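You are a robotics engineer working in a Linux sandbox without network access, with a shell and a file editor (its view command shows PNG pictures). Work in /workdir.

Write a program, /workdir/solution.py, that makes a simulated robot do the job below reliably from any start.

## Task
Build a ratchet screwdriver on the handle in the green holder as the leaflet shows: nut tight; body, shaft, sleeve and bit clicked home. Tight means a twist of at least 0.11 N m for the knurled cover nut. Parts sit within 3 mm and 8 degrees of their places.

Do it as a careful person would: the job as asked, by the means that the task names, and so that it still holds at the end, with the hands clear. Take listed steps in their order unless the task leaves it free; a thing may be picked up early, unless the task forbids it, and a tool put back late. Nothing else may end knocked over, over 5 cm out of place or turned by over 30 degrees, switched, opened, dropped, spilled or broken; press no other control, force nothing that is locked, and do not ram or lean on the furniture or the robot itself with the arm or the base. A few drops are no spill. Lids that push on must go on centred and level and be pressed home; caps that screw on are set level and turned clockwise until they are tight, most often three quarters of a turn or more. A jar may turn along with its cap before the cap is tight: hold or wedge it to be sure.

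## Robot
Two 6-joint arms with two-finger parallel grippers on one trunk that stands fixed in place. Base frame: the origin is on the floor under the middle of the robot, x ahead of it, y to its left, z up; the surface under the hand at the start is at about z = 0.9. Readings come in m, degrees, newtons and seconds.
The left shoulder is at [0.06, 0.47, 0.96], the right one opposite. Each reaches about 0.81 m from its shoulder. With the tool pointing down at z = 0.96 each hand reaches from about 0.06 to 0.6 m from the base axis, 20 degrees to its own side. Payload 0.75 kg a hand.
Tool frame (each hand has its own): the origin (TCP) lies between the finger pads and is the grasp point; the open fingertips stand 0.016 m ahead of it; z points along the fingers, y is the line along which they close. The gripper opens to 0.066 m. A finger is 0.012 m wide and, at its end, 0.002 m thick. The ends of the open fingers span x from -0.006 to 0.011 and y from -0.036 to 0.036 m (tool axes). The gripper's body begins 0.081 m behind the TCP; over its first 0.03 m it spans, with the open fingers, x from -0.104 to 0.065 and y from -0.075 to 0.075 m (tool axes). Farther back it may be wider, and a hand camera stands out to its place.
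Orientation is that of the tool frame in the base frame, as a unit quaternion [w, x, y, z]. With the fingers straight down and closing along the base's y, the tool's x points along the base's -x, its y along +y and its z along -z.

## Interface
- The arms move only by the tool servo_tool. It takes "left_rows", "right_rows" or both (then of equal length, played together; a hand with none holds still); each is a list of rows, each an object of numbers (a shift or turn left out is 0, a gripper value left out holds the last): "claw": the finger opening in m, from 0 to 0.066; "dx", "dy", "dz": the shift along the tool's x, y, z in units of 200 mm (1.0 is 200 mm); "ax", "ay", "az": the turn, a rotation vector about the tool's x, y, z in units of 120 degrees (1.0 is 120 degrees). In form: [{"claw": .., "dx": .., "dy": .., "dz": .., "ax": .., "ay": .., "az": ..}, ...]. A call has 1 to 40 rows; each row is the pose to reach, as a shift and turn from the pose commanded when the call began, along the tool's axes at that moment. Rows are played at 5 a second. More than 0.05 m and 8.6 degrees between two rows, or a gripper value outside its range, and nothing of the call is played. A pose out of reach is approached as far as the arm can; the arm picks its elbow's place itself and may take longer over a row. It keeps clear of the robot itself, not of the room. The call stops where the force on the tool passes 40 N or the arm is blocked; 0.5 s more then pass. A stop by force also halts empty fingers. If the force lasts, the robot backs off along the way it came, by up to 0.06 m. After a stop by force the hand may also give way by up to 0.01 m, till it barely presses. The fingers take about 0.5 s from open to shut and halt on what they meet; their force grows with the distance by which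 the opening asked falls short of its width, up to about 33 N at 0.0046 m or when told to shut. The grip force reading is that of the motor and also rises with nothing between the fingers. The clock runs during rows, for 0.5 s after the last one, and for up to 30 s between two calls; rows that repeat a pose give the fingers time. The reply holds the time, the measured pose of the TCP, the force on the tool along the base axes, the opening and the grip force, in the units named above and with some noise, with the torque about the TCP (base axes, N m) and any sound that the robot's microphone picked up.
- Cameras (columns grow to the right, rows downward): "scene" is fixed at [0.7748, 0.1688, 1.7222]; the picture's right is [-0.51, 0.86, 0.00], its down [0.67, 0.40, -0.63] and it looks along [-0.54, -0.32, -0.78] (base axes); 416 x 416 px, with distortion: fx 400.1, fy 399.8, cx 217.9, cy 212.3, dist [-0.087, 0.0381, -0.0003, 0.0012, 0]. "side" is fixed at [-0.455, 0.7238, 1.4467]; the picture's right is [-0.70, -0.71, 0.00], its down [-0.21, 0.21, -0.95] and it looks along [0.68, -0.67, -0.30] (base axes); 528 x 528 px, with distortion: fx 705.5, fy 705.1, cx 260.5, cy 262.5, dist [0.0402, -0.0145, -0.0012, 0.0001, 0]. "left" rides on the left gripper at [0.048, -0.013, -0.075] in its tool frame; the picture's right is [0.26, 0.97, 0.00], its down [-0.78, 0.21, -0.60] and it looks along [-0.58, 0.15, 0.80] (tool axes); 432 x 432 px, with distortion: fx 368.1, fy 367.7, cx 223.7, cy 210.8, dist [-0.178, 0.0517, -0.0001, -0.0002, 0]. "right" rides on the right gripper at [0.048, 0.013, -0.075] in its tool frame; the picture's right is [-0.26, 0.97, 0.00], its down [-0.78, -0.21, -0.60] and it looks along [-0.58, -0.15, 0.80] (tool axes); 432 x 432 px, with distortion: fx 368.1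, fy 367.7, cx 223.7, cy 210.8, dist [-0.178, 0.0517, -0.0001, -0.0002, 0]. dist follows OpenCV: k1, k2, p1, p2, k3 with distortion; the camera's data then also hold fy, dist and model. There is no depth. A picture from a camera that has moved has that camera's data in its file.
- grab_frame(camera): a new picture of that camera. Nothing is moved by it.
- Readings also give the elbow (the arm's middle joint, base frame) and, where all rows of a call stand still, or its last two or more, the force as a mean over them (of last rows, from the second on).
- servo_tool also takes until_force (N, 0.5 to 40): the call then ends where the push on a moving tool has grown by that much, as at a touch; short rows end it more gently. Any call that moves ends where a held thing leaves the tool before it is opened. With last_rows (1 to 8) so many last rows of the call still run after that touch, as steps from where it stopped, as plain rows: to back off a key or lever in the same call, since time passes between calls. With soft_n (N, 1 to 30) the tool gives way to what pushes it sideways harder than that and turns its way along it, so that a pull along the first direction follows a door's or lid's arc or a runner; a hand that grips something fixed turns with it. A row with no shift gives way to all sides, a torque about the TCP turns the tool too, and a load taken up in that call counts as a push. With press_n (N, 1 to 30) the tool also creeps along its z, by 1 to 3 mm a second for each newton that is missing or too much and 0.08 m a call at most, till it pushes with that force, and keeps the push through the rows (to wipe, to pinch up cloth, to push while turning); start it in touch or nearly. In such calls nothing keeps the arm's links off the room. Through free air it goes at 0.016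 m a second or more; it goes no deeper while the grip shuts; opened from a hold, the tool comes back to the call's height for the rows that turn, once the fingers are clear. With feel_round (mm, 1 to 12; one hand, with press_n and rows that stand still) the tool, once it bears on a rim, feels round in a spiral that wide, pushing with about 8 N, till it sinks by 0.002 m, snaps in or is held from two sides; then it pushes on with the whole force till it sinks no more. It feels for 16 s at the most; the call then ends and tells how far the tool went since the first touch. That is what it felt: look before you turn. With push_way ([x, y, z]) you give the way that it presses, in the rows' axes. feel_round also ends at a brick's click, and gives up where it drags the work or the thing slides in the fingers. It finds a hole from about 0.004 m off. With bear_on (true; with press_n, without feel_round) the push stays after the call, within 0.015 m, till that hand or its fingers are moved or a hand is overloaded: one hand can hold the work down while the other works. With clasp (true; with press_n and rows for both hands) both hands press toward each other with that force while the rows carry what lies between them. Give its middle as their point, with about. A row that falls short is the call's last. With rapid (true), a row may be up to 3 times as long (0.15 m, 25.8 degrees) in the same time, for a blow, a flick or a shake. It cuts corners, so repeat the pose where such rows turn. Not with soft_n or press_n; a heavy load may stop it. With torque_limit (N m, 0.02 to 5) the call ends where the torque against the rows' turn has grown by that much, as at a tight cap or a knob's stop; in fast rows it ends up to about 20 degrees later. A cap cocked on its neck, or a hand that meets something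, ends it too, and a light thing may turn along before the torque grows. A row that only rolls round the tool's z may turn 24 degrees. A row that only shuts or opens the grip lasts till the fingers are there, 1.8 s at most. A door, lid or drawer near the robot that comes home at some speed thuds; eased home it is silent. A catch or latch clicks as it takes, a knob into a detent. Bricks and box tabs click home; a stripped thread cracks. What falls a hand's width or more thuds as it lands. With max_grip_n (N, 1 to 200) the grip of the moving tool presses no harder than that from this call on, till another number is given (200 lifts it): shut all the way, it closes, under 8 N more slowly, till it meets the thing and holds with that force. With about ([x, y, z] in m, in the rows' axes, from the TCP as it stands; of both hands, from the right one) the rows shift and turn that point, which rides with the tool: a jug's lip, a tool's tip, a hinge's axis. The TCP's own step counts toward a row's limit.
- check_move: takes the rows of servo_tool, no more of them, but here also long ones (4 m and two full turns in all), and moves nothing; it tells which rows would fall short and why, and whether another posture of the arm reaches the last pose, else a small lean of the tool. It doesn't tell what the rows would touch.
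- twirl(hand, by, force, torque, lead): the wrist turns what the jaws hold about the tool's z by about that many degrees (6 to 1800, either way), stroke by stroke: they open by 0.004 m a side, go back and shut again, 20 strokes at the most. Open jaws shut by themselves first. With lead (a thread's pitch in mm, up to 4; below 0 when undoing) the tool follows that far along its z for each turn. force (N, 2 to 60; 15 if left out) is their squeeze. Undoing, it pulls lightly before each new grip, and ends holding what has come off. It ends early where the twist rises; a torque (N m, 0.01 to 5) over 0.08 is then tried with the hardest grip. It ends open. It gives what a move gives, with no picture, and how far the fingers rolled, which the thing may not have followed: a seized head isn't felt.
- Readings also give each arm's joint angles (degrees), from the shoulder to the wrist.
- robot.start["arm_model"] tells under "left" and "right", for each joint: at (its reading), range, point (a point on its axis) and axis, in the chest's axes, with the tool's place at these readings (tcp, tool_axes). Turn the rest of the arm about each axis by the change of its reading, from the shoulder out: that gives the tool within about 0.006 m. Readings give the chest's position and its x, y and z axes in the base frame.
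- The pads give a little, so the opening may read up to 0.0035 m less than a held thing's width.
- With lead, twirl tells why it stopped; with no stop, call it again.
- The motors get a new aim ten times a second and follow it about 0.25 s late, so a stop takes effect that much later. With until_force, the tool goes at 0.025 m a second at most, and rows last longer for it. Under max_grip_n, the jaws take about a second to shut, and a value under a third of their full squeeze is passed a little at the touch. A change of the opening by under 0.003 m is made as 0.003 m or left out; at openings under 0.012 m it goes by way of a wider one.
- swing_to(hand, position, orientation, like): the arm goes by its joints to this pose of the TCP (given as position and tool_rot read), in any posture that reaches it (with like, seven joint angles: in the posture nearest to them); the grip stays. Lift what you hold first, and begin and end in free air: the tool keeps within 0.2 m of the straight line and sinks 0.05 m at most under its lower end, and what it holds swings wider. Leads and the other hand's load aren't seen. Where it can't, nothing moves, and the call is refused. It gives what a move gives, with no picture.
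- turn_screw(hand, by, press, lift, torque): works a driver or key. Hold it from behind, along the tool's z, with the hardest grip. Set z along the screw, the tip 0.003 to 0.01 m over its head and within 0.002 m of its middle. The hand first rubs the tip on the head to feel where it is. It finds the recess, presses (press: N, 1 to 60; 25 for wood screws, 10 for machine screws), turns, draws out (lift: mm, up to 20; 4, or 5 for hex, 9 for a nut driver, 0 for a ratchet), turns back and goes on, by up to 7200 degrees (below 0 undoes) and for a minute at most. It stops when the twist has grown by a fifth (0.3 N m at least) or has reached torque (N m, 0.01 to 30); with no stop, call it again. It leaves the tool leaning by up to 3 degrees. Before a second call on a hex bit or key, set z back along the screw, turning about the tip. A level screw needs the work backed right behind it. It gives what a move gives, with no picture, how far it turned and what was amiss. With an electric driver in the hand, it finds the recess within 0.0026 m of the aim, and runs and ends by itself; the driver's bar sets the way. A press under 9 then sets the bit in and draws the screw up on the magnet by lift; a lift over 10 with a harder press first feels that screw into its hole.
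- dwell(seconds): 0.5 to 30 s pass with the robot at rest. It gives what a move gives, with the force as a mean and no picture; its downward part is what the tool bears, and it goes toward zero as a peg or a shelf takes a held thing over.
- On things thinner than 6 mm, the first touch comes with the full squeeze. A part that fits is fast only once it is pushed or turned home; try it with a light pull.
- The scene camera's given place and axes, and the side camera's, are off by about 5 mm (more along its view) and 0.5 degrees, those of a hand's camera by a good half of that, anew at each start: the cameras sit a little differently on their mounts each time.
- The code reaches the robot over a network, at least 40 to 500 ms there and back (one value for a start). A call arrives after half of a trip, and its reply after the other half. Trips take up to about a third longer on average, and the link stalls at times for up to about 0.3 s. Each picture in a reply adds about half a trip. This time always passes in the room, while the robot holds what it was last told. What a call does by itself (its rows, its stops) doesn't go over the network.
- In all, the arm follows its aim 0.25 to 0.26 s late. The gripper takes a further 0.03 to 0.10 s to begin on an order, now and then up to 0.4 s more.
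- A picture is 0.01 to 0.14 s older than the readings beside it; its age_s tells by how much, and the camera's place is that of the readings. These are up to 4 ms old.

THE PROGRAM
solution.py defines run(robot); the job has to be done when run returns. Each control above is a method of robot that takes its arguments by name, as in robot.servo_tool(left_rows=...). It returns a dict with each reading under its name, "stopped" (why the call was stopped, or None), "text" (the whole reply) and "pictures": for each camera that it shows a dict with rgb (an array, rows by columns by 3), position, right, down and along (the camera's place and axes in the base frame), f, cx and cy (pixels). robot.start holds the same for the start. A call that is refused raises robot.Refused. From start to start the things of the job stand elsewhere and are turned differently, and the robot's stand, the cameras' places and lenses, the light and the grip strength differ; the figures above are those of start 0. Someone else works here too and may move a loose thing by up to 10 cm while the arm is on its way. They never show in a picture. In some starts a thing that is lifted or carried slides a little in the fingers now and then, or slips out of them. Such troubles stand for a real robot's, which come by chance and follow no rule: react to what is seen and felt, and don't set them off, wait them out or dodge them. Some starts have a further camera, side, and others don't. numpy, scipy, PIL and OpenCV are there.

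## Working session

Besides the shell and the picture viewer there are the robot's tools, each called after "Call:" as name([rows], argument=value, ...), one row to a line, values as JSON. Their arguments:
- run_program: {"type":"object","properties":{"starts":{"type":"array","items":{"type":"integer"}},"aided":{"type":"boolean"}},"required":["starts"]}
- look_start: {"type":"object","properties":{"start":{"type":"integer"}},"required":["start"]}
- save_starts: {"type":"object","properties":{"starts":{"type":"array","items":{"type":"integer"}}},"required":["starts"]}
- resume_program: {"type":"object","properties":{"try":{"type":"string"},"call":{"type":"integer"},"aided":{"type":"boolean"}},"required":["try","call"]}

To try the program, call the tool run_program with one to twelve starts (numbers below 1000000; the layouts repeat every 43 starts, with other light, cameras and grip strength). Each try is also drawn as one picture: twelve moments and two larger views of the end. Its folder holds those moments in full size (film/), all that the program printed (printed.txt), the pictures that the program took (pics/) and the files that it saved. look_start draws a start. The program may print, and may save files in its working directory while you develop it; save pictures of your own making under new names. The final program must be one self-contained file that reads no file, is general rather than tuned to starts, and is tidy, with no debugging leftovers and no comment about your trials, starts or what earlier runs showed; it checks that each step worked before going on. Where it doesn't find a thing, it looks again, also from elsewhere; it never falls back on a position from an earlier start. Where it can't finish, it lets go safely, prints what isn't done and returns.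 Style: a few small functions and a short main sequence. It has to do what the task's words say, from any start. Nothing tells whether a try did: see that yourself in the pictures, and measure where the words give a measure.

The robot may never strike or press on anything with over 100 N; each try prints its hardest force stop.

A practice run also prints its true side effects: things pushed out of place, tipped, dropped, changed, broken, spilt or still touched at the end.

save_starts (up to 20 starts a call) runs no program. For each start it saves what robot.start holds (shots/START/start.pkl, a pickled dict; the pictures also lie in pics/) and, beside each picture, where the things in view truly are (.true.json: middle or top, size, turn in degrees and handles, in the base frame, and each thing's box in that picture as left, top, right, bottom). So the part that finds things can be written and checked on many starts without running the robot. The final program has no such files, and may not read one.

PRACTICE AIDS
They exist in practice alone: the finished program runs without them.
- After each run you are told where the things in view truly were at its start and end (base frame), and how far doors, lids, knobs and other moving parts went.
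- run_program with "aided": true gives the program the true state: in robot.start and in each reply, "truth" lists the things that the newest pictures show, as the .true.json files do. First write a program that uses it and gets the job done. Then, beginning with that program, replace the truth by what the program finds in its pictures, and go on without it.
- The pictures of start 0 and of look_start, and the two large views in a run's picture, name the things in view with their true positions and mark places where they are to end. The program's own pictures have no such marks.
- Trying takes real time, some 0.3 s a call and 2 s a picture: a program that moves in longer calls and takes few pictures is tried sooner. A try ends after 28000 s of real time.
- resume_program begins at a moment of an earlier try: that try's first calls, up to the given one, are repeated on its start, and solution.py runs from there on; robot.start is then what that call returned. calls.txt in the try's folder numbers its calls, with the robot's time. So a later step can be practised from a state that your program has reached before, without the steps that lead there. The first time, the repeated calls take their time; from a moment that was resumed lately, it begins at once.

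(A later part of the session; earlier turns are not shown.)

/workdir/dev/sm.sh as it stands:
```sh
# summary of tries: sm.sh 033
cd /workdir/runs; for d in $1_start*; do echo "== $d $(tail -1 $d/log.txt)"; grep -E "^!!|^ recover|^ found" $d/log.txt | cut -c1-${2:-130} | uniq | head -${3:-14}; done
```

Call:
run_program(starts=[80,82,72,44,45,48,50,52,57,63,70,76], aided=true)

```text
start 80: the program ran to its end; ended at 2754 s after 1243 calls; force stops 0; side effects: none; picture: runs/044_start80/film.png
truly, at the start (base frame, m): small bronze bush middle [0.421, 0.263, 0.931], turned -96.0 degrees; steel pawl middle [0.416, 0.218, 0.929], turned -96.0 degrees; steel pawl middle [0.412, 0.173, 0.929], turned -96.0 degrees; ratchet gear middle [0.474, 0.187, 0.932], turned -96.0 degrees; fluted selector collar middle [0.464, 0.09, 0.932], turned -96.0 degrees; rod magnet middle [0.408, 0.129, 0.928], turned -96.0 degrees; ratchet body middle [0.479, 0.247, 0.927], turned -96.0 degrees; knurled cover nut middle [0.459, 0.032, 0.934], turned -96.0 degrees; screwdriver shaft middle [0.469, 0.138, 0.95], turned -96.0 degrees; bit holder sleeve middle [0.403, 0.084, 0.94], turned -96.0 degrees; deep nineteen millimetre socket middle [0.474, -0.531, 0.938], turned -99.0 degrees; short twelve millimetre socket middle [0.413, -0.589, 0.919], turned -96.0 degrees; beige parts board middle [0.44, 0.151, 0.912], turned -96.0 degrees; short nineteen millimetre socket middle [0.413, -0.65, 0.919], turned -94.0 degrees; short twenty-two millimetre socket middle [0.485, -0.588, 0.919], turned -98.0 degrees; deep twenty-four millimetre socket middle [0.549, -0.531, 0.938], turned -79.0 degrees
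truly, at the end (base frame, m): small bronze bush middle [0.473, -0.12, 1.025], turned -123.0 degrees; steel pawl middle [0.473, -0.11, 1.033], turned 90.0 degrees; steel pawl middle [0.473, -0.13, 1.033], turned 89.0 degrees; ratchet gear middle [0.473, -0.12, 1.038], turned -64.0 degrees; fluted selector collar middle [0.473, -0.12, 1.026], turned -86.0 degrees; rod magnet middle [0.473, -0.12, 1.113], turned -82.0 degrees; ratchet body middle [0.473, -0.12, 1.017], turned -90.0 degrees; knurled cover nut middle [0.473, -0.12, 1.042], turned -122.0 degrees; screwdriver shaft middle [0.473, -0.12, 1.078], turned -124.0 degrees; bit holder sleeve middle [0.473, -0.12, 1.118], turned -89.0 degrees; new cross-head bit middle [0.507, 0.104, 0.903], turned -30.0 degrees; deep nineteen millimetre socket middle [0.474, -0.531, 0.938], turned -99.0 degrees; short twelve millimetre socket middle [0.413, -0.589, 0.919], turned -96.0 degrees; short nineteen millimetre socket middle [0.413, -0.65, 0.919], turned -94.0 degrees; short twenty-two millimetre socket middle [0.485, -0.588, 0.919], turned -98.0 degrees; deep twenty-four millimetre socket middle [0.549, -0.531, 0.938], turned -79.0 degrees
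the hands find no way to take the bit to its place
the hands find no way to take the bit to its place
the hands find no way to take the bit to its place
the hands find no way to take the bit to its place
the hands find no way to take the bit to its place
the hands find no way to take the bit to its place
the hands find no way to take the bit to its place
the hands find no way to take the bit to its place
Not done: bit
the arm is held back
the arm is held back

start 82: the program ran to its end; ended at 3154 s after 1143 calls; force stops 0; side effects: none; picture: runs/044_start82/film.png
truly, at the start (base frame, m): small bronze bush middle [0.34, 0.276, 0.931], turned -90.0 degrees; steel pawl middle [0.34, 0.231, 0.929], turned -90.0 degrees; steel pawl middle [0.34, 0.186, 0.929], turned -90.0 degrees; ratchet gear middle [0.4, 0.206, 0.932], turned -90.0 degrees; fluted selector collar middle [0.399, 0.108, 0.932], turned -90.0 degrees; rod magnet middle [0.34, 0.141, 0.928], turned -90.0 degrees; ratchet body middle [0.4, 0.266, 0.927], turned -90.0 degrees; knurled cover nut middle [0.399, 0.05, 0.934], turned -90.0 degrees; screwdriver shaft middle [0.4, 0.156, 0.95], turned -90.0 degrees; bit holder sleeve middle [0.339, 0.096, 0.94], turned -90.0 degrees; new cross-head bit middle [0.464, 0.073, 0.903], turned -50.0 degrees; deep nineteen millimetre socket middle [0.374, -0.531, 0.938], turned -99.0 degrees; short twelve millimetre socket middle [0.313, -0.589, 0.919], turned -96.0 degrees; deep twenty-four millimetre socket middle [0.449, -0.531, 0.938], turned -79.0 degrees; short twenty-two millimetre socket middle [0.385, -0.588, 0.919], turned -98.0 degrees; beige parts board middle [0.37, 0.166, 0.912], turned -90.0 degrees
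truly, at the end (base frame, m): small bronze bush middle [0.373, -0.12, 1.025], turned -150.0 degrees; steel pawl middle [0.373, -0.11, 1.033], turned 89.0 degrees; steel pawl middle [0.372, -0.13, 1.033], turned 89.0 degrees; ratchet gear middle [0.373, -0.12, 1.038], turned -91.0 degrees; fluted selector collar middle [0.373, -0.12, 1.026], turned -90.0 degrees; rod magnet middle [0.373, -0.12, 1.113], turned -125.0 degrees; ratchet body middle [0.373, -0.12, 1.017], turned -91.0 degrees; knurled cover nut middle [0.373, -0.12, 1.042], turned -93.0 degrees; screwdriver shaft middle [0.373, -0.12, 1.078], turned -91.0 degrees; bit holder sleeve middle [0.373, -0.12, 1.118], turned -92.0 degrees; new cross-head bit middle [0.373, -0.12, 1.132], turned 30.0 degrees; deep nineteen millimetre socket middle [0.374, -0.531, 0.938], turned -99.0 degrees; short twelve millimetre socket middle [0.313, -0.589, 0.919], turned -96.0 degrees; deep twenty-four millimetre socket middle [0.449, -0.531, 0.938], turned -79.0 degrees; short twenty-two millimetre socket middle [0.385, -0.588, 0.919], turned -98.0 degrees; short nineteen millimetre socket middle [0.313, -0.65, 0.919], turned -94.0 degrees
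the bit is not where it was
the bit is not to be seen
the bit is not to be seen
the bit is not to be seen

start 72: the program ran to its end; ended at 2243 s after 1057 calls; force stops 0; side effects: none; picture: runs/044_start72/film.png
truly, at the start (base frame, m): small bronze bush middle [0.366, 0.314, 0.931], turned -88.0 degrees; steel pawl middle [0.367, 0.269, 0.929], turned -88.0 degrees; steel pawl middle [0.369, 0.224, 0.929], turned -88.0 degrees; ratchet gear middle [0.428, 0.246, 0.932], turned -88.0 degrees; fluted selector collar middle [0.431, 0.148, 0.932], turned -88.0 degrees; rod magnet middle [0.37, 0.179, 0.928], turned -88.0 degrees; ratchet body middle [0.426, 0.306, 0.927], turned -88.0 degrees; knurled cover nut middle [0.433, 0.09, 0.934], turned -88.0 degrees; screwdriver shaft middle [0.43, 0.196, 0.95], turned -88.0 degrees; bit holder sleeve middle [0.372, 0.134, 0.94], turned -88.0 degrees; new cross-head bit middle [0.366, -0.014, 0.903], turned -99.0 degrees; deep nineteen millimetre socket middle [0.424, -0.481, 0.938], turned -99.0 degrees; short twelve millimetre socket middle [0.363, -0.539, 0.919], turned -96.0 degrees; short nineteen millimetre socket middle [0.363, -0.6, 0.919], turned -94.0 degrees; short twenty-two millimetre socket middle [0.435, -0.538, 0.919], turned -98.0 degrees; beige parts board middle [0.399, 0.205, 0.912], turned -88.0 degrees
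truly, at the end (base frame, m): small bronze bush middle [0.423, -0.07, 1.025], turned -150.0 degrees; steel pawl middle [0.423, -0.06, 1.033], turned 90.0 degrees; steel pawl middle [0.423, -0.08, 1.033], turned 90.0 degrees; ratchet gear middle [0.423, -0.07, 1.038], turned -91.0 degrees; fluted selector collar middle [0.423, -0.07, 1.026], turned -93.0 degrees; rod magnet middle [0.423, -0.07, 1.113], turned -124.0 degrees; ratchet body middle [0.423, -0.07, 1.017], turned -91.0 degrees; knurled cover nut middle [0.423, -0.07, 1.042], turned -152.0 degrees; screwdriver shaft middle [0.423, -0.07, 1.078], turned -91.0 degrees; bit holder sleeve middle [0.423, -0.07, 1.118], turned -93.0 degrees; new cross-head bit middle [0.423, -0.07, 1.132], turned 85.0 degrees; deep nineteen millimetre socket middle [0.424, -0.481, 0.938], turned -99.0 degrees; short twelve millimetre socket middle [0.363, -0.539, 0.919], turned -96.0 degrees; short nineteen millimetre socket middle [0.363, -0.6, 0.919], turned -94.0 degrees; short twenty-two millimetre socket middle [0.435, -0.538, 0.919], turned -98.0 degrees; deep twenty-four millimetre socket middle [0.499, -0.481, 0.938], turned -79.0 degrees
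the shaft is not where it was

start 44: the program ran to its end; ended at 430 s after 129 calls; force stops 0; side effects: none; picture: runs/044_start44/film.png
truly, at the start (base frame, m): small bronze bush middle [0.366, 0.147, 0.931], turned -74.0 degrees; steel pawl middle [0.379, 0.104, 0.929], turned -74.0 degrees; steel pawl middle [0.392, 0.061, 0.929], turned -74.0 degrees; ratchet gear middle [0.443, 0.097, 0.932], turned -74.0 degrees; fluted selector collar middle [0.471, 0.003, 0.932], turned -74.0 degrees; ratchet body middle [0.426, 0.154, 0.927], turned -74.0 degrees; knurled cover nut middle [0.488, -0.053, 0.934], turned -74.0 degrees; screwdriver shaft middle [0.458, 0.049, 0.95], turned -74.0 degrees; bit holder sleeve middle [0.417, -0.026, 0.94], turned -74.0 degrees; new cross-head bit middle [0.395, -0.152, 0.903], turned 97.0 degrees; bare screwdriver handle middle [0.423, -0.22, 0.962], turned -90.0 degrees; beige parts board middle [0.426, 0.05, 0.912], turned -74.0 degrees; screwdriver leaflet middle [0.64, -0.25, 1.033], turned -90.0 degrees
truly, at the end (base frame, m): small bronze bush middle [0.366, 0.147, 0.931], turned -74.0 degrees; steel pawl middle [0.379, 0.104, 0.929], turned -74.0 degrees; steel pawl middle [0.392, 0.061, 0.929], turned -74.0 degrees; ratchet gear middle [0.443, 0.097, 0.932], turned -74.0 degrees; fluted selector collar middle [0.471, 0.003, 0.932], turned -74.0 degrees; rod magnet middle [0.404, 0.018, 0.928], turned -74.0 degrees; ratchet body middle [0.33, 0.077, 0.922], turned -70.0 degrees; knurled cover nut middle [0.488, -0.053, 0.934], turned -74.0 degrees; screwdriver shaft middle [0.458, 0.049, 0.95], turned -74.0 degrees; bit holder sleeve middle [0.417, -0.026, 0.94], turned -74.0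 degrees; new cross-head bit middle [0.418, 0.054, 0.928], turned 149.0 degrees; deep nineteen millimetre socket middle [0.424, -0.631, 0.938], turned -99.0 degrees; bare screwdriver handle middle [0.423, -0.22, 0.962], turned -90.0 degrees; short twelve millimetre socket middle [0.363, -0.689, 0.919], turned -96.0 degrees; deep twenty-four millimetre socket middle [0.499, -0.631, 0.938], turned -79.0 degrees; short twenty-two millimetre socket middle [0.435, -0.688, 0.919], turned -98.0 degrees
stopped in row 10 (left hand): the held thing left the tool; the commanded pose is now the measured one
the hands find no way to take the body to its place
the hands find no way to take the body to its place
the hands find no way to take the body to its place
the hands find no way to take the body to its place
the hands find no way to take the body to its place
the hands find no way to take the body to its place
the hands find no way to take the body to its place
Not done: body, bush, pawl 1, pawl 2, gear, collar, nut, shaft, magnet, sleeve, bit

start 45: the program ran to its end; ended at 2154 s after 871 calls; force stops 0; side effects: none; picture: runs/044_start45/film.png
truly, at the start (base frame, m): small bronze bush middle [0.387, 0.071, 0.931], turned -83.0 degrees; steel pawl middle [0.392, 0.026, 0.929], turned -83.0 degrees; steel pawl middle [0.397, -0.019, 0.929], turned -83.0 degrees; ratchet gear middle [0.455, 0.008, 0.932], turned -83.0 degrees; fluted selector collar middle [0.466, -0.089, 0.932], turned -83.0 degrees; rod magnet middle [0.403, -0.063, 0.928], turned -83.0 degrees; ratchet body middle [0.448, 0.068, 0.927], turned -83.0 degrees; knurled cover nut middle [0.473, -0.147, 0.934], turned -83.0 degrees; screwdriver shaft middle [0.46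, -0.042, 0.95], turned -83.0 degrees; bit holder sleeve middle [0.408, -0.108, 0.94], turned -83.0 degrees; new cross-head bit middle [0.484, -0.278, 0.903], turned 162.0 degrees; bare screwdriver handle middle [0.423, -0.32, 0.962], turned -90.0 degrees; beige parts board middle [0.43, -0.035, 0.912], turned -83.0 degrees; screwdriver leaflet middle [0.64, -0.35, 1.033], turned -90.0 degrees
truly, at the end (base frame, m): small bronze bush middle [0.423, -0.321, 1.025], turned -155.0 degrees; steel pawl middle [0.423, -0.31, 1.033], turned -90.0 degrees; steel pawl middle [0.423, -0.331, 1.033], turned -90.0 degrees; ratchet gear middle [0.423, -0.321, 1.038], turned -84.0 degrees; fluted selector collar middle [0.423, -0.321, 1.026], turned -91.0 degrees; rod magnet middle [0.423, -0.321, 1.113], turned -90.0 degrees; ratchet body middle [0.423, -0.32, 1.017], turned -90.0 degrees; knurled cover nut middle [0.423, -0.32, 1.042], turned -90.0 degrees; screwdriver shaft middle [0.423, -0.321, 1.078], turned -146.0 degrees; bit holder sleeve middle [0.423, -0.321, 1.118], turned -88.0 degrees; new cross-head bit middle [0.423, -0.321, 1.132], turned 31.0 degrees; bare screwdriver handle middle [0.423, -0.32, 0.962], turned -90.0 degrees; deep nineteen millimetre socket middle [0.424, -0.731, 0.938], turned -99.0 degrees; screwdriver leaflet middle [0.64, -0.35, 1.033], turned -90.0 degrees; deep twenty-four millimetre socket middle [0.499, -0.731, 0.938], turned -79.0 degrees; short twelve millimetre socket middle [0.363, -0.789, 0.919], turned -96.0 degrees
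the shaft does not go in

start 48: the program ran to its end; ended at 2131 s after 947 calls; force stops 0; side effects: none; picture: runs/044_start48/film.png
truly, at the start (base frame, m): small bronze bush middle [0.361, 0.263, 0.931], turned -92.0 degrees; steel pawl middle [0.359, 0.218, 0.929], turned -92.0 degrees; steel pawl middle [0.357, 0.173, 0.929], turned -92.0 degrees; ratchet gear middle [0.418, 0.19, 0.932], turned -92.0 degrees; fluted selector collar middle [0.414, 0.093, 0.932], turned -92.0 degrees; rod magnet middle [0.356, 0.128, 0.928], turned -92.0 degrees; ratchet body middle [0.42, 0.25, 0.927], turned -92.0 degrees; knurled cover nut middle [0.412, 0.035, 0.934], turned -92.0 degrees; screwdriver shaft middle [0.416, 0.14, 0.95], turned -92.0 degrees; bit holder sleeve middle [0.354, 0.083, 0.94], turned -92.0 degrees; new cross-head bit middle [0.478, -0.034, 0.903], turned 95.0 degrees; deep nineteen millimetre socket middle [0.424, -0.531, 0.938], turned -99.0 degrees; short twelve millimetre socket middle [0.363, -0.589, 0.919], turned -96.0 degrees; beige parts board middle [0.387, 0.152, 0.912], turned -92.0 degrees; short twenty-two millimetre socket middle [0.435, -0.588, 0.919], turned -98.0 degrees; short nineteen millimetre socket middle [0.363, -0.65, 0.919], turned -94.0 degrees
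truly, at the end (base frame, m): small bronze bush middle [0.423, -0.12, 1.025], turned -117.0 degrees; steel pawl middle [0.423, -0.11, 1.033], turned 90.0 degrees; steel pawl middle [0.423, -0.13, 1.033], turned 89.0 degrees; ratchet gear middle [0.423, -0.12, 1.038], turned -87.0 degrees; fluted selector collar middle [0.423, -0.12, 1.026], turned -92.0 degrees; rod magnet middle [0.423, -0.121, 1.113], turned -132.0 degrees; ratchet body middle [0.423, -0.12, 1.017], turned -91.0 degrees; knurled cover nut middle [0.423, -0.12, 1.042], turned -121.0 degrees; screwdriver shaft middle [0.423, -0.12, 1.078], turned -147.0 degrees; bit holder sleeve middle [0.423, -0.12, 1.118], turned -92.0 degrees; new cross-head bit middle [0.423, -0.12, 1.132], turned 91.0 degrees; deep nineteen millimetre socket middle [0.424, -0.531, 0.938], turned -99.0 degrees; short twelve millimetre socket middle [0.363, -0.589, 0.919], turned -96.0 degrees; short twenty-two millimetre socket middle [0.435, -0.588, 0.919], turned -98.0 degrees; short nineteen millimetre socket middle [0.363, -0.65, 0.919], turned -94.0 degrees; deep twenty-four millimetre socket middle [0.499, -0.531, 0.938], turned -79.0 degrees

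start 50: the program ran to its end; ended at 1732 s after 798 calls; force stops 0; side effects: none; picture: runs/044_start50/film.png
truly, at the start (base frame, m): small bronze bush middle [0.431, 0.186, 0.931], turned -94.0 degrees; steel pawl middle [0.428, 0.141, 0.929], turned -94.0 degrees; steel pawl middle [0.424, 0.096, 0.929], turned -94.0 degrees; ratchet gear middle [0.486, 0.111, 0.932], turned -94.0 degrees; fluted selector collar middle [0.479, 0.014, 0.932], turned -94.0 degrees; rod magnet middle [0.421, 0.051, 0.928], turned -94.0 degrees; ratchet body middle [0.49, 0.171, 0.927], turned -94.0 degrees; knurled cover nut middle [0.475, -0.044, 0.934], turned -94.0 degrees; screwdriver shaft middle [0.482, 0.062, 0.95], turned -94.0 degrees; bit holder sleeve middle [0.418, 0.006, 0.94], turned -94.0 degrees; new cross-head bit middle [0.322, -0.066, 0.903], turned 1.0 degrees; deep nineteen millimetre socket middle [0.424, -0.631, 0.938], turned -99.0 degrees; beige parts board middle [0.453, 0.074, 0.912], turned -94.0 degrees; short twelve millimetre socket middle [0.363, -0.689, 0.919], turned -96.0 degrees; bare screwdriver handle middle [0.423, -0.22, 0.962], turned -90.0 degrees; deep twenty-four millimetre socket middle [0.499, -0.631, 0.938], turned -79.0 degrees
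truly, at the end (base frame, m): small bronze bush middle [0.423, -0.22, 1.025], turned -120.0 degrees; steel pawl middle [0.423, -0.21, 1.033], turned 89.0 degrees; steel pawl middle [0.423, -0.23, 1.033], turned 88.0 degrees; ratchet gear middle [0.423, -0.22, 1.038], turned -153.0 degrees; fluted selector collar middle [0.423, -0.22, 1.026], turned -92.0 degrees; ratchet body middle [0.423, -0.22, 1.017], turned -91.0 degrees; knurled cover nut middle [0.423, -0.22, 1.042], turned -90.0 degrees; screwdriver shaft middle [0.423, -0.22, 1.078], turned -93.0 degrees; bit holder sleeve middle [0.423, -0.22, 1.118], turned -91.0 degrees; new cross-head bit middle [0.423, -0.22, 1.132], turned 90.0 degrees; deep nineteen millimetre socket middle [0.424, -0.631, 0.938], turned -99.0 degrees; bare screwdriver handle middle [0.423, -0.22, 0.962], turned -91.0 degrees; short twelve millimetre socket middle [0.363, -0.689, 0.919], turned -96.0 degrees; deep twenty-four millimetre socket middle [0.499, -0.631, 0.938], turned -79.0 degrees; short twenty-two millimetre socket middle [0.435, -0.688, 0.919], turned -98.0 degrees; screwdriver leaflet middle [0.636, -0.298, 1.033], turned -90.0 degrees

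start 52: the program ran to its end; ended at 1884 s after 813 calls; force stops 0; side effects: none; picture: runs/044_start52/film.png
truly, at the start (base frame, m): small bronze bush middle [0.413, 0.188, 0.931], turned -97.0 degrees; steel pawl middle [0.407, 0.143, 0.929], turned -97.0 degrees; steel pawl middle [0.401, 0.099, 0.929], turned -97.0 degrees; ratchet gear middle [0.463, 0.111, 0.932], turned -97.0 degrees; fluted selector collar middle [0.45, 0.014, 0.932], turned -97.0 degrees; rod magnet middle [0.395, 0.054, 0.928], turned -97.0 degrees; ratchet body middle [0.471, 0.17, 0.927], turned -97.0 degrees; knurled cover nut middle [0.443, -0.044, 0.934], turned -97.0 degrees; screwdriver shaft middle [0.457, 0.061, 0.95], turned -97.0 degrees; bit holder sleeve middle [0.389, 0.01, 0.94], turned -97.0 degrees; new cross-head bit middle [0.371, -0.192, 0.903], turned 93.0 degrees; bare screwdriver handle middle [0.423, -0.22, 0.962], turned -90.0 degrees; beige parts board middle [0.428, 0.075, 0.912], turned -97.0 degrees; screwdriver leaflet middle [0.634, -0.262, 1.033], turned -91.0 degrees
truly, at the end (base frame, m): small bronze bush middle [0.423, -0.22, 1.025], turned -101.0 degrees; steel pawl middle [0.423, -0.21, 1.033], turned 89.0 degrees; steel pawl middle [0.423, -0.23, 1.033], turned 89.0 degrees; ratchet gear middle [0.423, -0.22, 1.038], turned -155.0 degrees; fluted selector collar middle [0.423, -0.22, 1.026], turned -92.0 degrees; rod magnet middle [0.423, -0.22, 1.113], turned -123.0 degrees; ratchet body middle [0.423, -0.22, 1.017], turned -91.0 degrees; knurled cover nut middle [0.423, -0.22, 1.042], turned -153.0 degrees; screwdriver shaft middle [0.423, -0.22, 1.078], turned -95.0 degrees; bit holder sleeve middle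 [0.423, -0.22, 1.118], turned -93.0 degrees; new cross-head bit middle [0.423, -0.22, 1.132], turned 28.0 degrees; deep nineteen millimetre socket middle [0.424, -0.631, 0.938], turned -99.0 degrees; bare screwdriver handle middle [0.423, -0.22, 0.962], turned -91.0 degrees; short twelve millimetre socket middle [0.363, -0.689, 0.919], turned -96.0 degrees; deep twenty-four millimetre socket middle [0.499, -0.631, 0.938], turned -79.0 degrees; short twenty-two millimetre socket middle [0.435, -0.688, 0.919], turned -98.0 degrees

start 57: the program ran to its end; ended at 1932 s after 859 calls; force stops 0; side effects: none; picture: runs/044_start57/film.png
truly, at the start (base frame, m): small bronze bush middle [0.388, 0.137, 0.931], turned -97.0 degrees; steel pawl middle [0.382, 0.093, 0.929], turned -97.0 degrees; steel pawl middle [0.377, 0.048, 0.929], turned -97.0 degrees; ratchet gear middle [0.439, 0.06, 0.932], turned -97.0 degrees; fluted selector collar middle [0.427, -0.037, 0.932], turned -97.0 degrees; rod magnet middle [0.371, 0.003, 0.928], turned -97.0 degrees; ratchet body middle [0.446, 0.12, 0.927], turned -97.0 degrees; knurled cover nut middle [0.419, -0.094, 0.934], turned -97.0 degrees; screwdriver shaft middle [0.432, 0.011, 0.95], turned -97.0 degrees; bit holder sleeve middle [0.365, -0.041, 0.94], turned -97.0 degrees; new cross-head bit middle [0.513, -0.087, 0.903], turned -173.0 degrees; bare screwdriver handle middle [0.423, -0.22, 0.962], turned -90.0 degrees; beige parts board middle [0.404, 0.024, 0.912], turned -97.0 degrees; screwdriver leaflet middle [0.64, -0.25, 1.033], turned -90.0 degrees
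truly, at the end (base frame, m): small bronze bush middle [0.423, -0.22, 1.025], turned -120.0 degrees; steel pawl middle [0.423, -0.21, 1.033], turned 89.0 degrees; steel pawl middle [0.423, -0.23, 1.033], turned 90.0 degrees; ratchet gear middle [0.423, -0.22, 1.038], turned -88.0 degrees; fluted selector collar middle [0.423, -0.22, 1.026], turned -91.0 degrees; ratchet body middle [0.423, -0.22, 1.017], turned -90.0 degrees; knurled cover nut middle [0.423, -0.22, 1.042], turned -142.0 degrees; screwdriver shaft middle [0.423, -0.22, 1.078], turned -88.0 degrees; bit holder sleeve middle [0.423, -0.22, 1.118], turned -91.0 degrees; new cross-head bit middle [0.423, -0.22, 1.132], turned 32.0 degrees; deep nineteen millimetre socket middle [0.424, -0.631, 0.938], turned -99.0 degrees; bare screwdriver handle middle [0.423, -0.22, 0.962], turned -90.0 degrees; short twelve millimetre socket middle [0.363, -0.689, 0.919], turned -96.0 degrees; deep twenty-four millimetre socket middle [0.499, -0.631, 0.938], turned -79.0 degrees; short twenty-two millimetre socket middle [0.435, -0.688, 0.919], turned -98.0 degrees; short nineteen millimetre socket middle [0.363, -0.75, 0.919], turned -94.0 degrees

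start 63: the program ran to its end; ended at 1602 s after 745 calls; force stops 0; side effects: none; picture: runs/044_start63/film.png
truly, at the start (base frame, m): small bronze bush middle [0.408, 0.12, 0.931], turned -87.0 degrees; steel pawl middle [0.411, 0.075, 0.929], turned -87.0 degrees; steel pawl middle [0.413, 0.03, 0.929], turned -87.0 degrees; ratchet gear middle [0.472, 0.053, 0.932], turned -87.0 degrees; fluted selector collar middle [0.477, -0.045, 0.932], turned -87.0 degrees; rod magnet middle [0.415, -0.015, 0.928], turned -87.0 degrees; ratchet body middle [0.469, 0.113, 0.927], turned -87.0 degrees; knurled cover nut middle [0.48, -0.103, 0.934], turned -87.0 degrees; screwdriver shaft middle [0.474, 0.003, 0.95], turned -87.0 degrees; bit holder sleeve middle [0.417, -0.06, 0.94], turned -87.0 degrees; new cross-head bit middle [0.341, -0.15, 0.903], turned 124.0 degrees; bare screwdriver handle middle [0.423, -0.27, 0.962], turned -90.0 degrees; beige parts board middle [0.444, 0.012, 0.912], turned -87.0 degrees; screwdriver leaflet middle [0.578, -0.388, 1.033], turned -94.0 degrees
truly, at the end (base frame, m): small bronze bush middle [0.423, -0.27, 1.025], turned -152.0 degrees; steel pawl middle [0.424, -0.259, 1.033], turned 90.0 degrees; steel pawl middle [0.423, -0.279, 1.033], turned -91.0 degrees; ratchet gear middle [0.423, -0.27, 1.038], turned -150.0 degrees; fluted selector collar middle [0.423, -0.27, 1.026], turned -90.0 degrees; rod magnet middle [0.423, -0.27, 1.113], turned -98.0 degrees; ratchet body middle [0.423, -0.27, 1.017], turned -90.0 degrees; knurled cover nut middle [0.423, -0.27, 1.042], turned -89.0 degrees; screwdriver shaft middle [0.423, -0.27, 1.078], turned -90.0 degrees; bit holder sleeve middle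 [0.423, -0.27, 1.118], turned -90.0 degrees; new cross-head bit middle [0.423, -0.27, 1.132], turned 32.0 degrees; bare screwdriver handle middle [0.423, -0.27, 0.962], turned -90.0 degrees; screwdriver leaflet middle [0.578, -0.388, 1.033], turned -94.0 degrees; deep nineteen millimetre socket middle [0.424, -0.681, 0.938], turned -99.0 degrees; short twelve millimetre socket middle [0.363, -0.739, 0.919], turned -96.0 degrees; deep twenty-four millimetre socket middle [0.499, -0.681, 0.938], turned -79.0 degrees

start 70: the program ran to its end; ended at 1818 s after 852 calls; force stops 0; side effects: none; picture: runs/044_start70/film.png
truly, at the start (base frame, m): small bronze bush middle [0.33, 0.204, 0.931], turned -97.0 degrees; steel pawl middle [0.325, 0.159, 0.929], turned -97.0 degrees; steel pawl middle [0.319, 0.114, 0.929], turned -97.0 degrees; ratchet gear middle [0.381, 0.127, 0.932], turned -97.0 degrees; fluted selector collar middle [0.37, 0.03, 0.932], turned -97.0 degrees; rod magnet middle [0.314, 0.07, 0.928], turned -97.0 degrees; ratchet body middle [0.388, 0.187, 0.927], turned -97.0 degrees; knurled cover nut middle [0.363, -0.028, 0.934], turned -97.0 degrees; screwdriver shaft middle [0.376, 0.078, 0.95], turned -97.0 degrees; bit holder sleeve middle [0.309, 0.025, 0.94], turned -97.0 degrees; new cross-head bit middle [0.459, -0.078, 0.903], turned 97.0 degrees; bare screwdriver handle middle [0.373, -0.17, 0.962], turned -90.0 degrees; beige parts board middle [0.347, 0.091, 0.912], turned -97.0 degrees; screwdriver leaflet middle [0.59, -0.2, 1.033], turned -90.0 degrees
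truly, at the end (base frame, m): small bronze bush middle [0.373, -0.17, 1.025], turned -147.0 degrees; steel pawl middle [0.373, -0.16, 1.033], turned 89.0 degrees; steel pawl middle [0.372, -0.18, 1.033], turned 87.0 degrees; ratchet gear middle [0.373, -0.171, 1.038], turned -145.0 degrees; fluted selector collar middle [0.373, -0.17, 1.026], turned -91.0 degrees; ratchet body middle [0.373, -0.17, 1.017], turned -92.0 degrees; knurled cover nut middle [0.373, -0.17, 1.042], turned -149.0 degrees; screwdriver shaft middle [0.373, -0.171, 1.078], turned -85.0 degrees; bit holder sleeve middle [0.373, -0.171, 1.118], turned -89.0 degrees; new cross-head bit middle [0.373, -0.171, 1.132], turned 92.0 degrees; deep nineteen millimetre socket middle [0.374, -0.581, 0.938], turned -99.0 degrees; short twelve millimetre socket middle [0.313, -0.639, 0.919], turned -96.0 degrees; deep twenty-four millimetre socket middle [0.449, -0.581, 0.938], turned -79.0 degrees; short twenty-two millimetre socket middle [0.385, -0.638, 0.919], turned -98.0 degrees; deep seventeen millimetre socket middle [0.452, -0.639, 0.938], turned -78.0 degrees; short nineteen millimetre socket middle [0.313, -0.7, 0.919], turned -94.0 degrees

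start 76: the program ran to its end; ended at 4339 s after 2172 calls; force stops 0; side effects: none; picture: runs/044_start76/film.png
truly, at the start (base frame, m): small bronze bush middle [0.403, 0.299, 0.931], turned -86.0 degrees; steel pawl middle [0.407, 0.254, 0.929], turned -86.0 degrees; steel pawl middle [0.41, 0.209, 0.929], turned -86.0 degrees; ratchet gear middle [0.469, 0.233, 0.932], turned -86.0 degrees; fluted selector collar middle [0.476, 0.136, 0.932], turned -86.0 degrees; rod magnet middle [0.414, 0.164, 0.928], turned -86.0 degrees; ratchet body middle [0.464, 0.293, 0.927], turned -86.0 degrees; knurled cover nut middle [0.48, 0.078, 0.934], turned -86.0 degrees; screwdriver shaft middle [0.472, 0.183, 0.95], turned -86.0 degrees; bit holder sleeve middle [0.417, 0.119, 0.94], turned -86.0 degrees; new cross-head bit middle [0.381, -0.011, 0.903], turned -86.0 degrees; deep nineteen millimetre socket middle [0.424, -0.481, 0.938], turned -99.0 degrees; short twelve millimetre socket middle [0.363, -0.539, 0.919], turned -96.0 degrees; short nineteen millimetre socket middle [0.363, -0.6, 0.919], turned -94.0 degrees; short twenty-two millimetre socket middle [0.435, -0.538, 0.919], turned -98.0 degrees; beige parts board middle [0.442, 0.191, 0.912], turned -86.0 degrees
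truly, at the end (base frame, m): small bronze bush middle [0.423, -0.07, 1.025], turned -120.0 degrees; steel pawl middle [0.423, -0.079, 1.033], turned 86.0 degrees; steel pawl middle [0.424, -0.06, 1.033], turned 86.0 degrees; ratchet gear middle [0.423, -0.07, 1.038], turned -94.0 degrees; fluted selector collar middle [0.423, -0.07, 1.026], turned 82.0 degrees; rod magnet middle [0.414, 0.164, 0.928], turned -86.0 degrees; ratchet body middle [0.423, -0.07, 1.017], turned 86.0 degrees; knurled cover nut middle [0.423, -0.07, 1.042], turned -124.0 degrees; screwdriver shaft middle [0.421, 0.074, 0.956], turned -86.0 degrees; bit holder sleeve middle [0.417, 0.119, 0.94], turned -86.0 degrees; new cross-head bit middle [0.381, -0.011, 0.903], turned -86.0 degrees; deep nineteen millimetre socket middle [0.424, -0.481, 0.938], turned -99.0 degrees; short twelve millimetre socket middle [0.363, -0.539, 0.919], turned -96.0 degrees; short nineteen millimetre socket middle [0.363, -0.6, 0.919], turned -94.0 degrees; short twenty-two millimetre socket middle [0.435, -0.538, 0.919], turned -98.0 degrees; deep twenty-four millimetre socket middle [0.499, -0.481, 0.938], turned -79.0 degrees
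the body is not where it was
the shaft has not got to its seat
the shaft has not got to its seat
the shaft has not got to its seat
the shaft has not got to its seat
the shaft has not got to its seat
the shaft has not got to its seat
the shaft has not got to its seat
the shaft has not got to its seat
Not done: shaft, magnet, sleeve, bit
```

```bash
cd /workdir; sh dev/sm.sh 044 130 10
```

```text
== 044_start44 END calls 129 real 859
 found [ 0.381 -0.153  0.903] T [0.395, -0.152] y97 t90 z0.9
!! stopped in row 10 (left hand): the held thing left the tool; the commanded pose is now the measured one call 77
 recover [None, 'body'] [12.8, 0.0]
 found [0.326 0.076 0.944] T [0.33, 0.077] y-70 t180 z0.9
!! the hands find no way to take the body to its place call 94
 recover [None, None] [66.1, 66.1]
 found [0.326 0.076 0.944] T [0.33, 0.077] y-70 t180 z0.9
!! the hands find no way to take the body to its place call 99
 recover [None, None] [66.1, 66.1]
 found [0.326 0.077 0.944] T [0.33, 0.077] y-70 t180 z0.9
== 044_start45 END calls 871 real 1798
 found [ 0.48  -0.286  0.903] T [0.484, -0.278] y162 t90 z0.9
!! the shaft does not go in call 659
 recover ['shaft', None] [6.5, 36.9]
 found [ 0.412 -0.147  0.918] T [0.412, -0.153] y-145 t0 z0.919
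== 044_start48 END calls 947 real 1731
 found [ 0.468 -0.037  0.903] T [0.478, -0.034] y95 t90 z0.9
 found [0.418 0.027 0.925] T [0.417, 0.031] y109 t0 z0.925
== 044_start50 END calls 798 real 1569
 found [ 0.335 -0.06   0.903] T [0.322, -0.066] y1 t90 z0.9
== 044_start52 END calls 813 real 1641
 found [ 0.361 -0.201  0.903] T [0.371, -0.192] y93 t90 z0.9
== 044_start57 END calls 859 real 1540
 found [ 0.515 -0.102  0.903] T [0.513, -0.087] y-173 t90 z0.9
== 044_start63 END calls 745 real 1513
 found [ 0.335 -0.166  0.903] T [0.341, -0.15] y124 t90 z0.9
== 044_start70 END calls 852 real 1552
 found [ 0.448 -0.082  0.903] T [0.459, -0.078] y97 t90 z0.9
 found [0.349 0.014 0.925] T [0.347, 0.019] y112 t0 z0.925
== 044_start72 END calls 1057 real 1789
 found [ 0.374 -0.011  0.903] T [0.366, -0.014] y-99 t90 z0.9
!! the shaft is not where it was call 645
 recover [None, None] [50.1, 25.8]
 found [0.424 0.202 0.913] T [0.43, 0.196] y-88 t0 z0.913
== 044_start76 END calls 2172 real 3240
 found [ 0.393 -0.005  0.903] T [0.381, -0.011] y-86 t90 z0.9
!! the body is not where it was call 50
 recover [None, None] [46.1, 36.5]
 found [0.327 0.132 0.919] T [0.341, 0.111] y-136 t95 z0.891
 found [0.362 0.132 0.919] T [0.356, 0.103] y168 t95 z0.891
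!! the shaft has not got to its seat call 896
 recover [None, None] [49.8, 16.5]
!! the shaft has not got to its seat call 1066
 recover [None, None] [49.8, 16.5]
!! the shaft has not got to its seat call 1246
== 044_start80 END calls 1243 real 2110
 found [0.525 0.113 0.903] T [0.507, 0.104] y-30 t90 z0.9
!! the hands find no way to take the bit to its place call 1190
 recover [None, None] [0.0, 11.8]
 found [0.522 0.114 0.903] T [0.507, 0.104] y-30 t90 z0.9
!! the hands find no way to take the bit to its place call 1198
 recover [None, None] [5.9, 65.5]
 found [0.522 0.113 0.903] T [0.507, 0.104] y-30 t90 z0.9
!! the hands find no way to take the bit to its place call 1203
 recover [None, None] [5.9, 65.5]
 found [0.522 0.113 0.903] T [0.507, 0.104] y-30 t90 z0.9
== 044_start82 END calls 1143 real 2470
 found [0.476 0.084 0.903] T [0.464, 0.073] y-50 t90 z0.9
!! the bit is not where it was call 827
 recover [None, None] [12.3, 12.6]
!! the bit is not to be seen call 917
 recover [None, None] [66.1, 65.5]
!! the bit is not to be seen call 1014
 recover [None, None] [66.1, 65.5]
!! the bit is not to be seen call 1120
 recover [None, None] [66.1, 65.5]
 found [ 0.376 -0.115  1.125] T [0.373, -0.12] y30 t1 z1.125
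```

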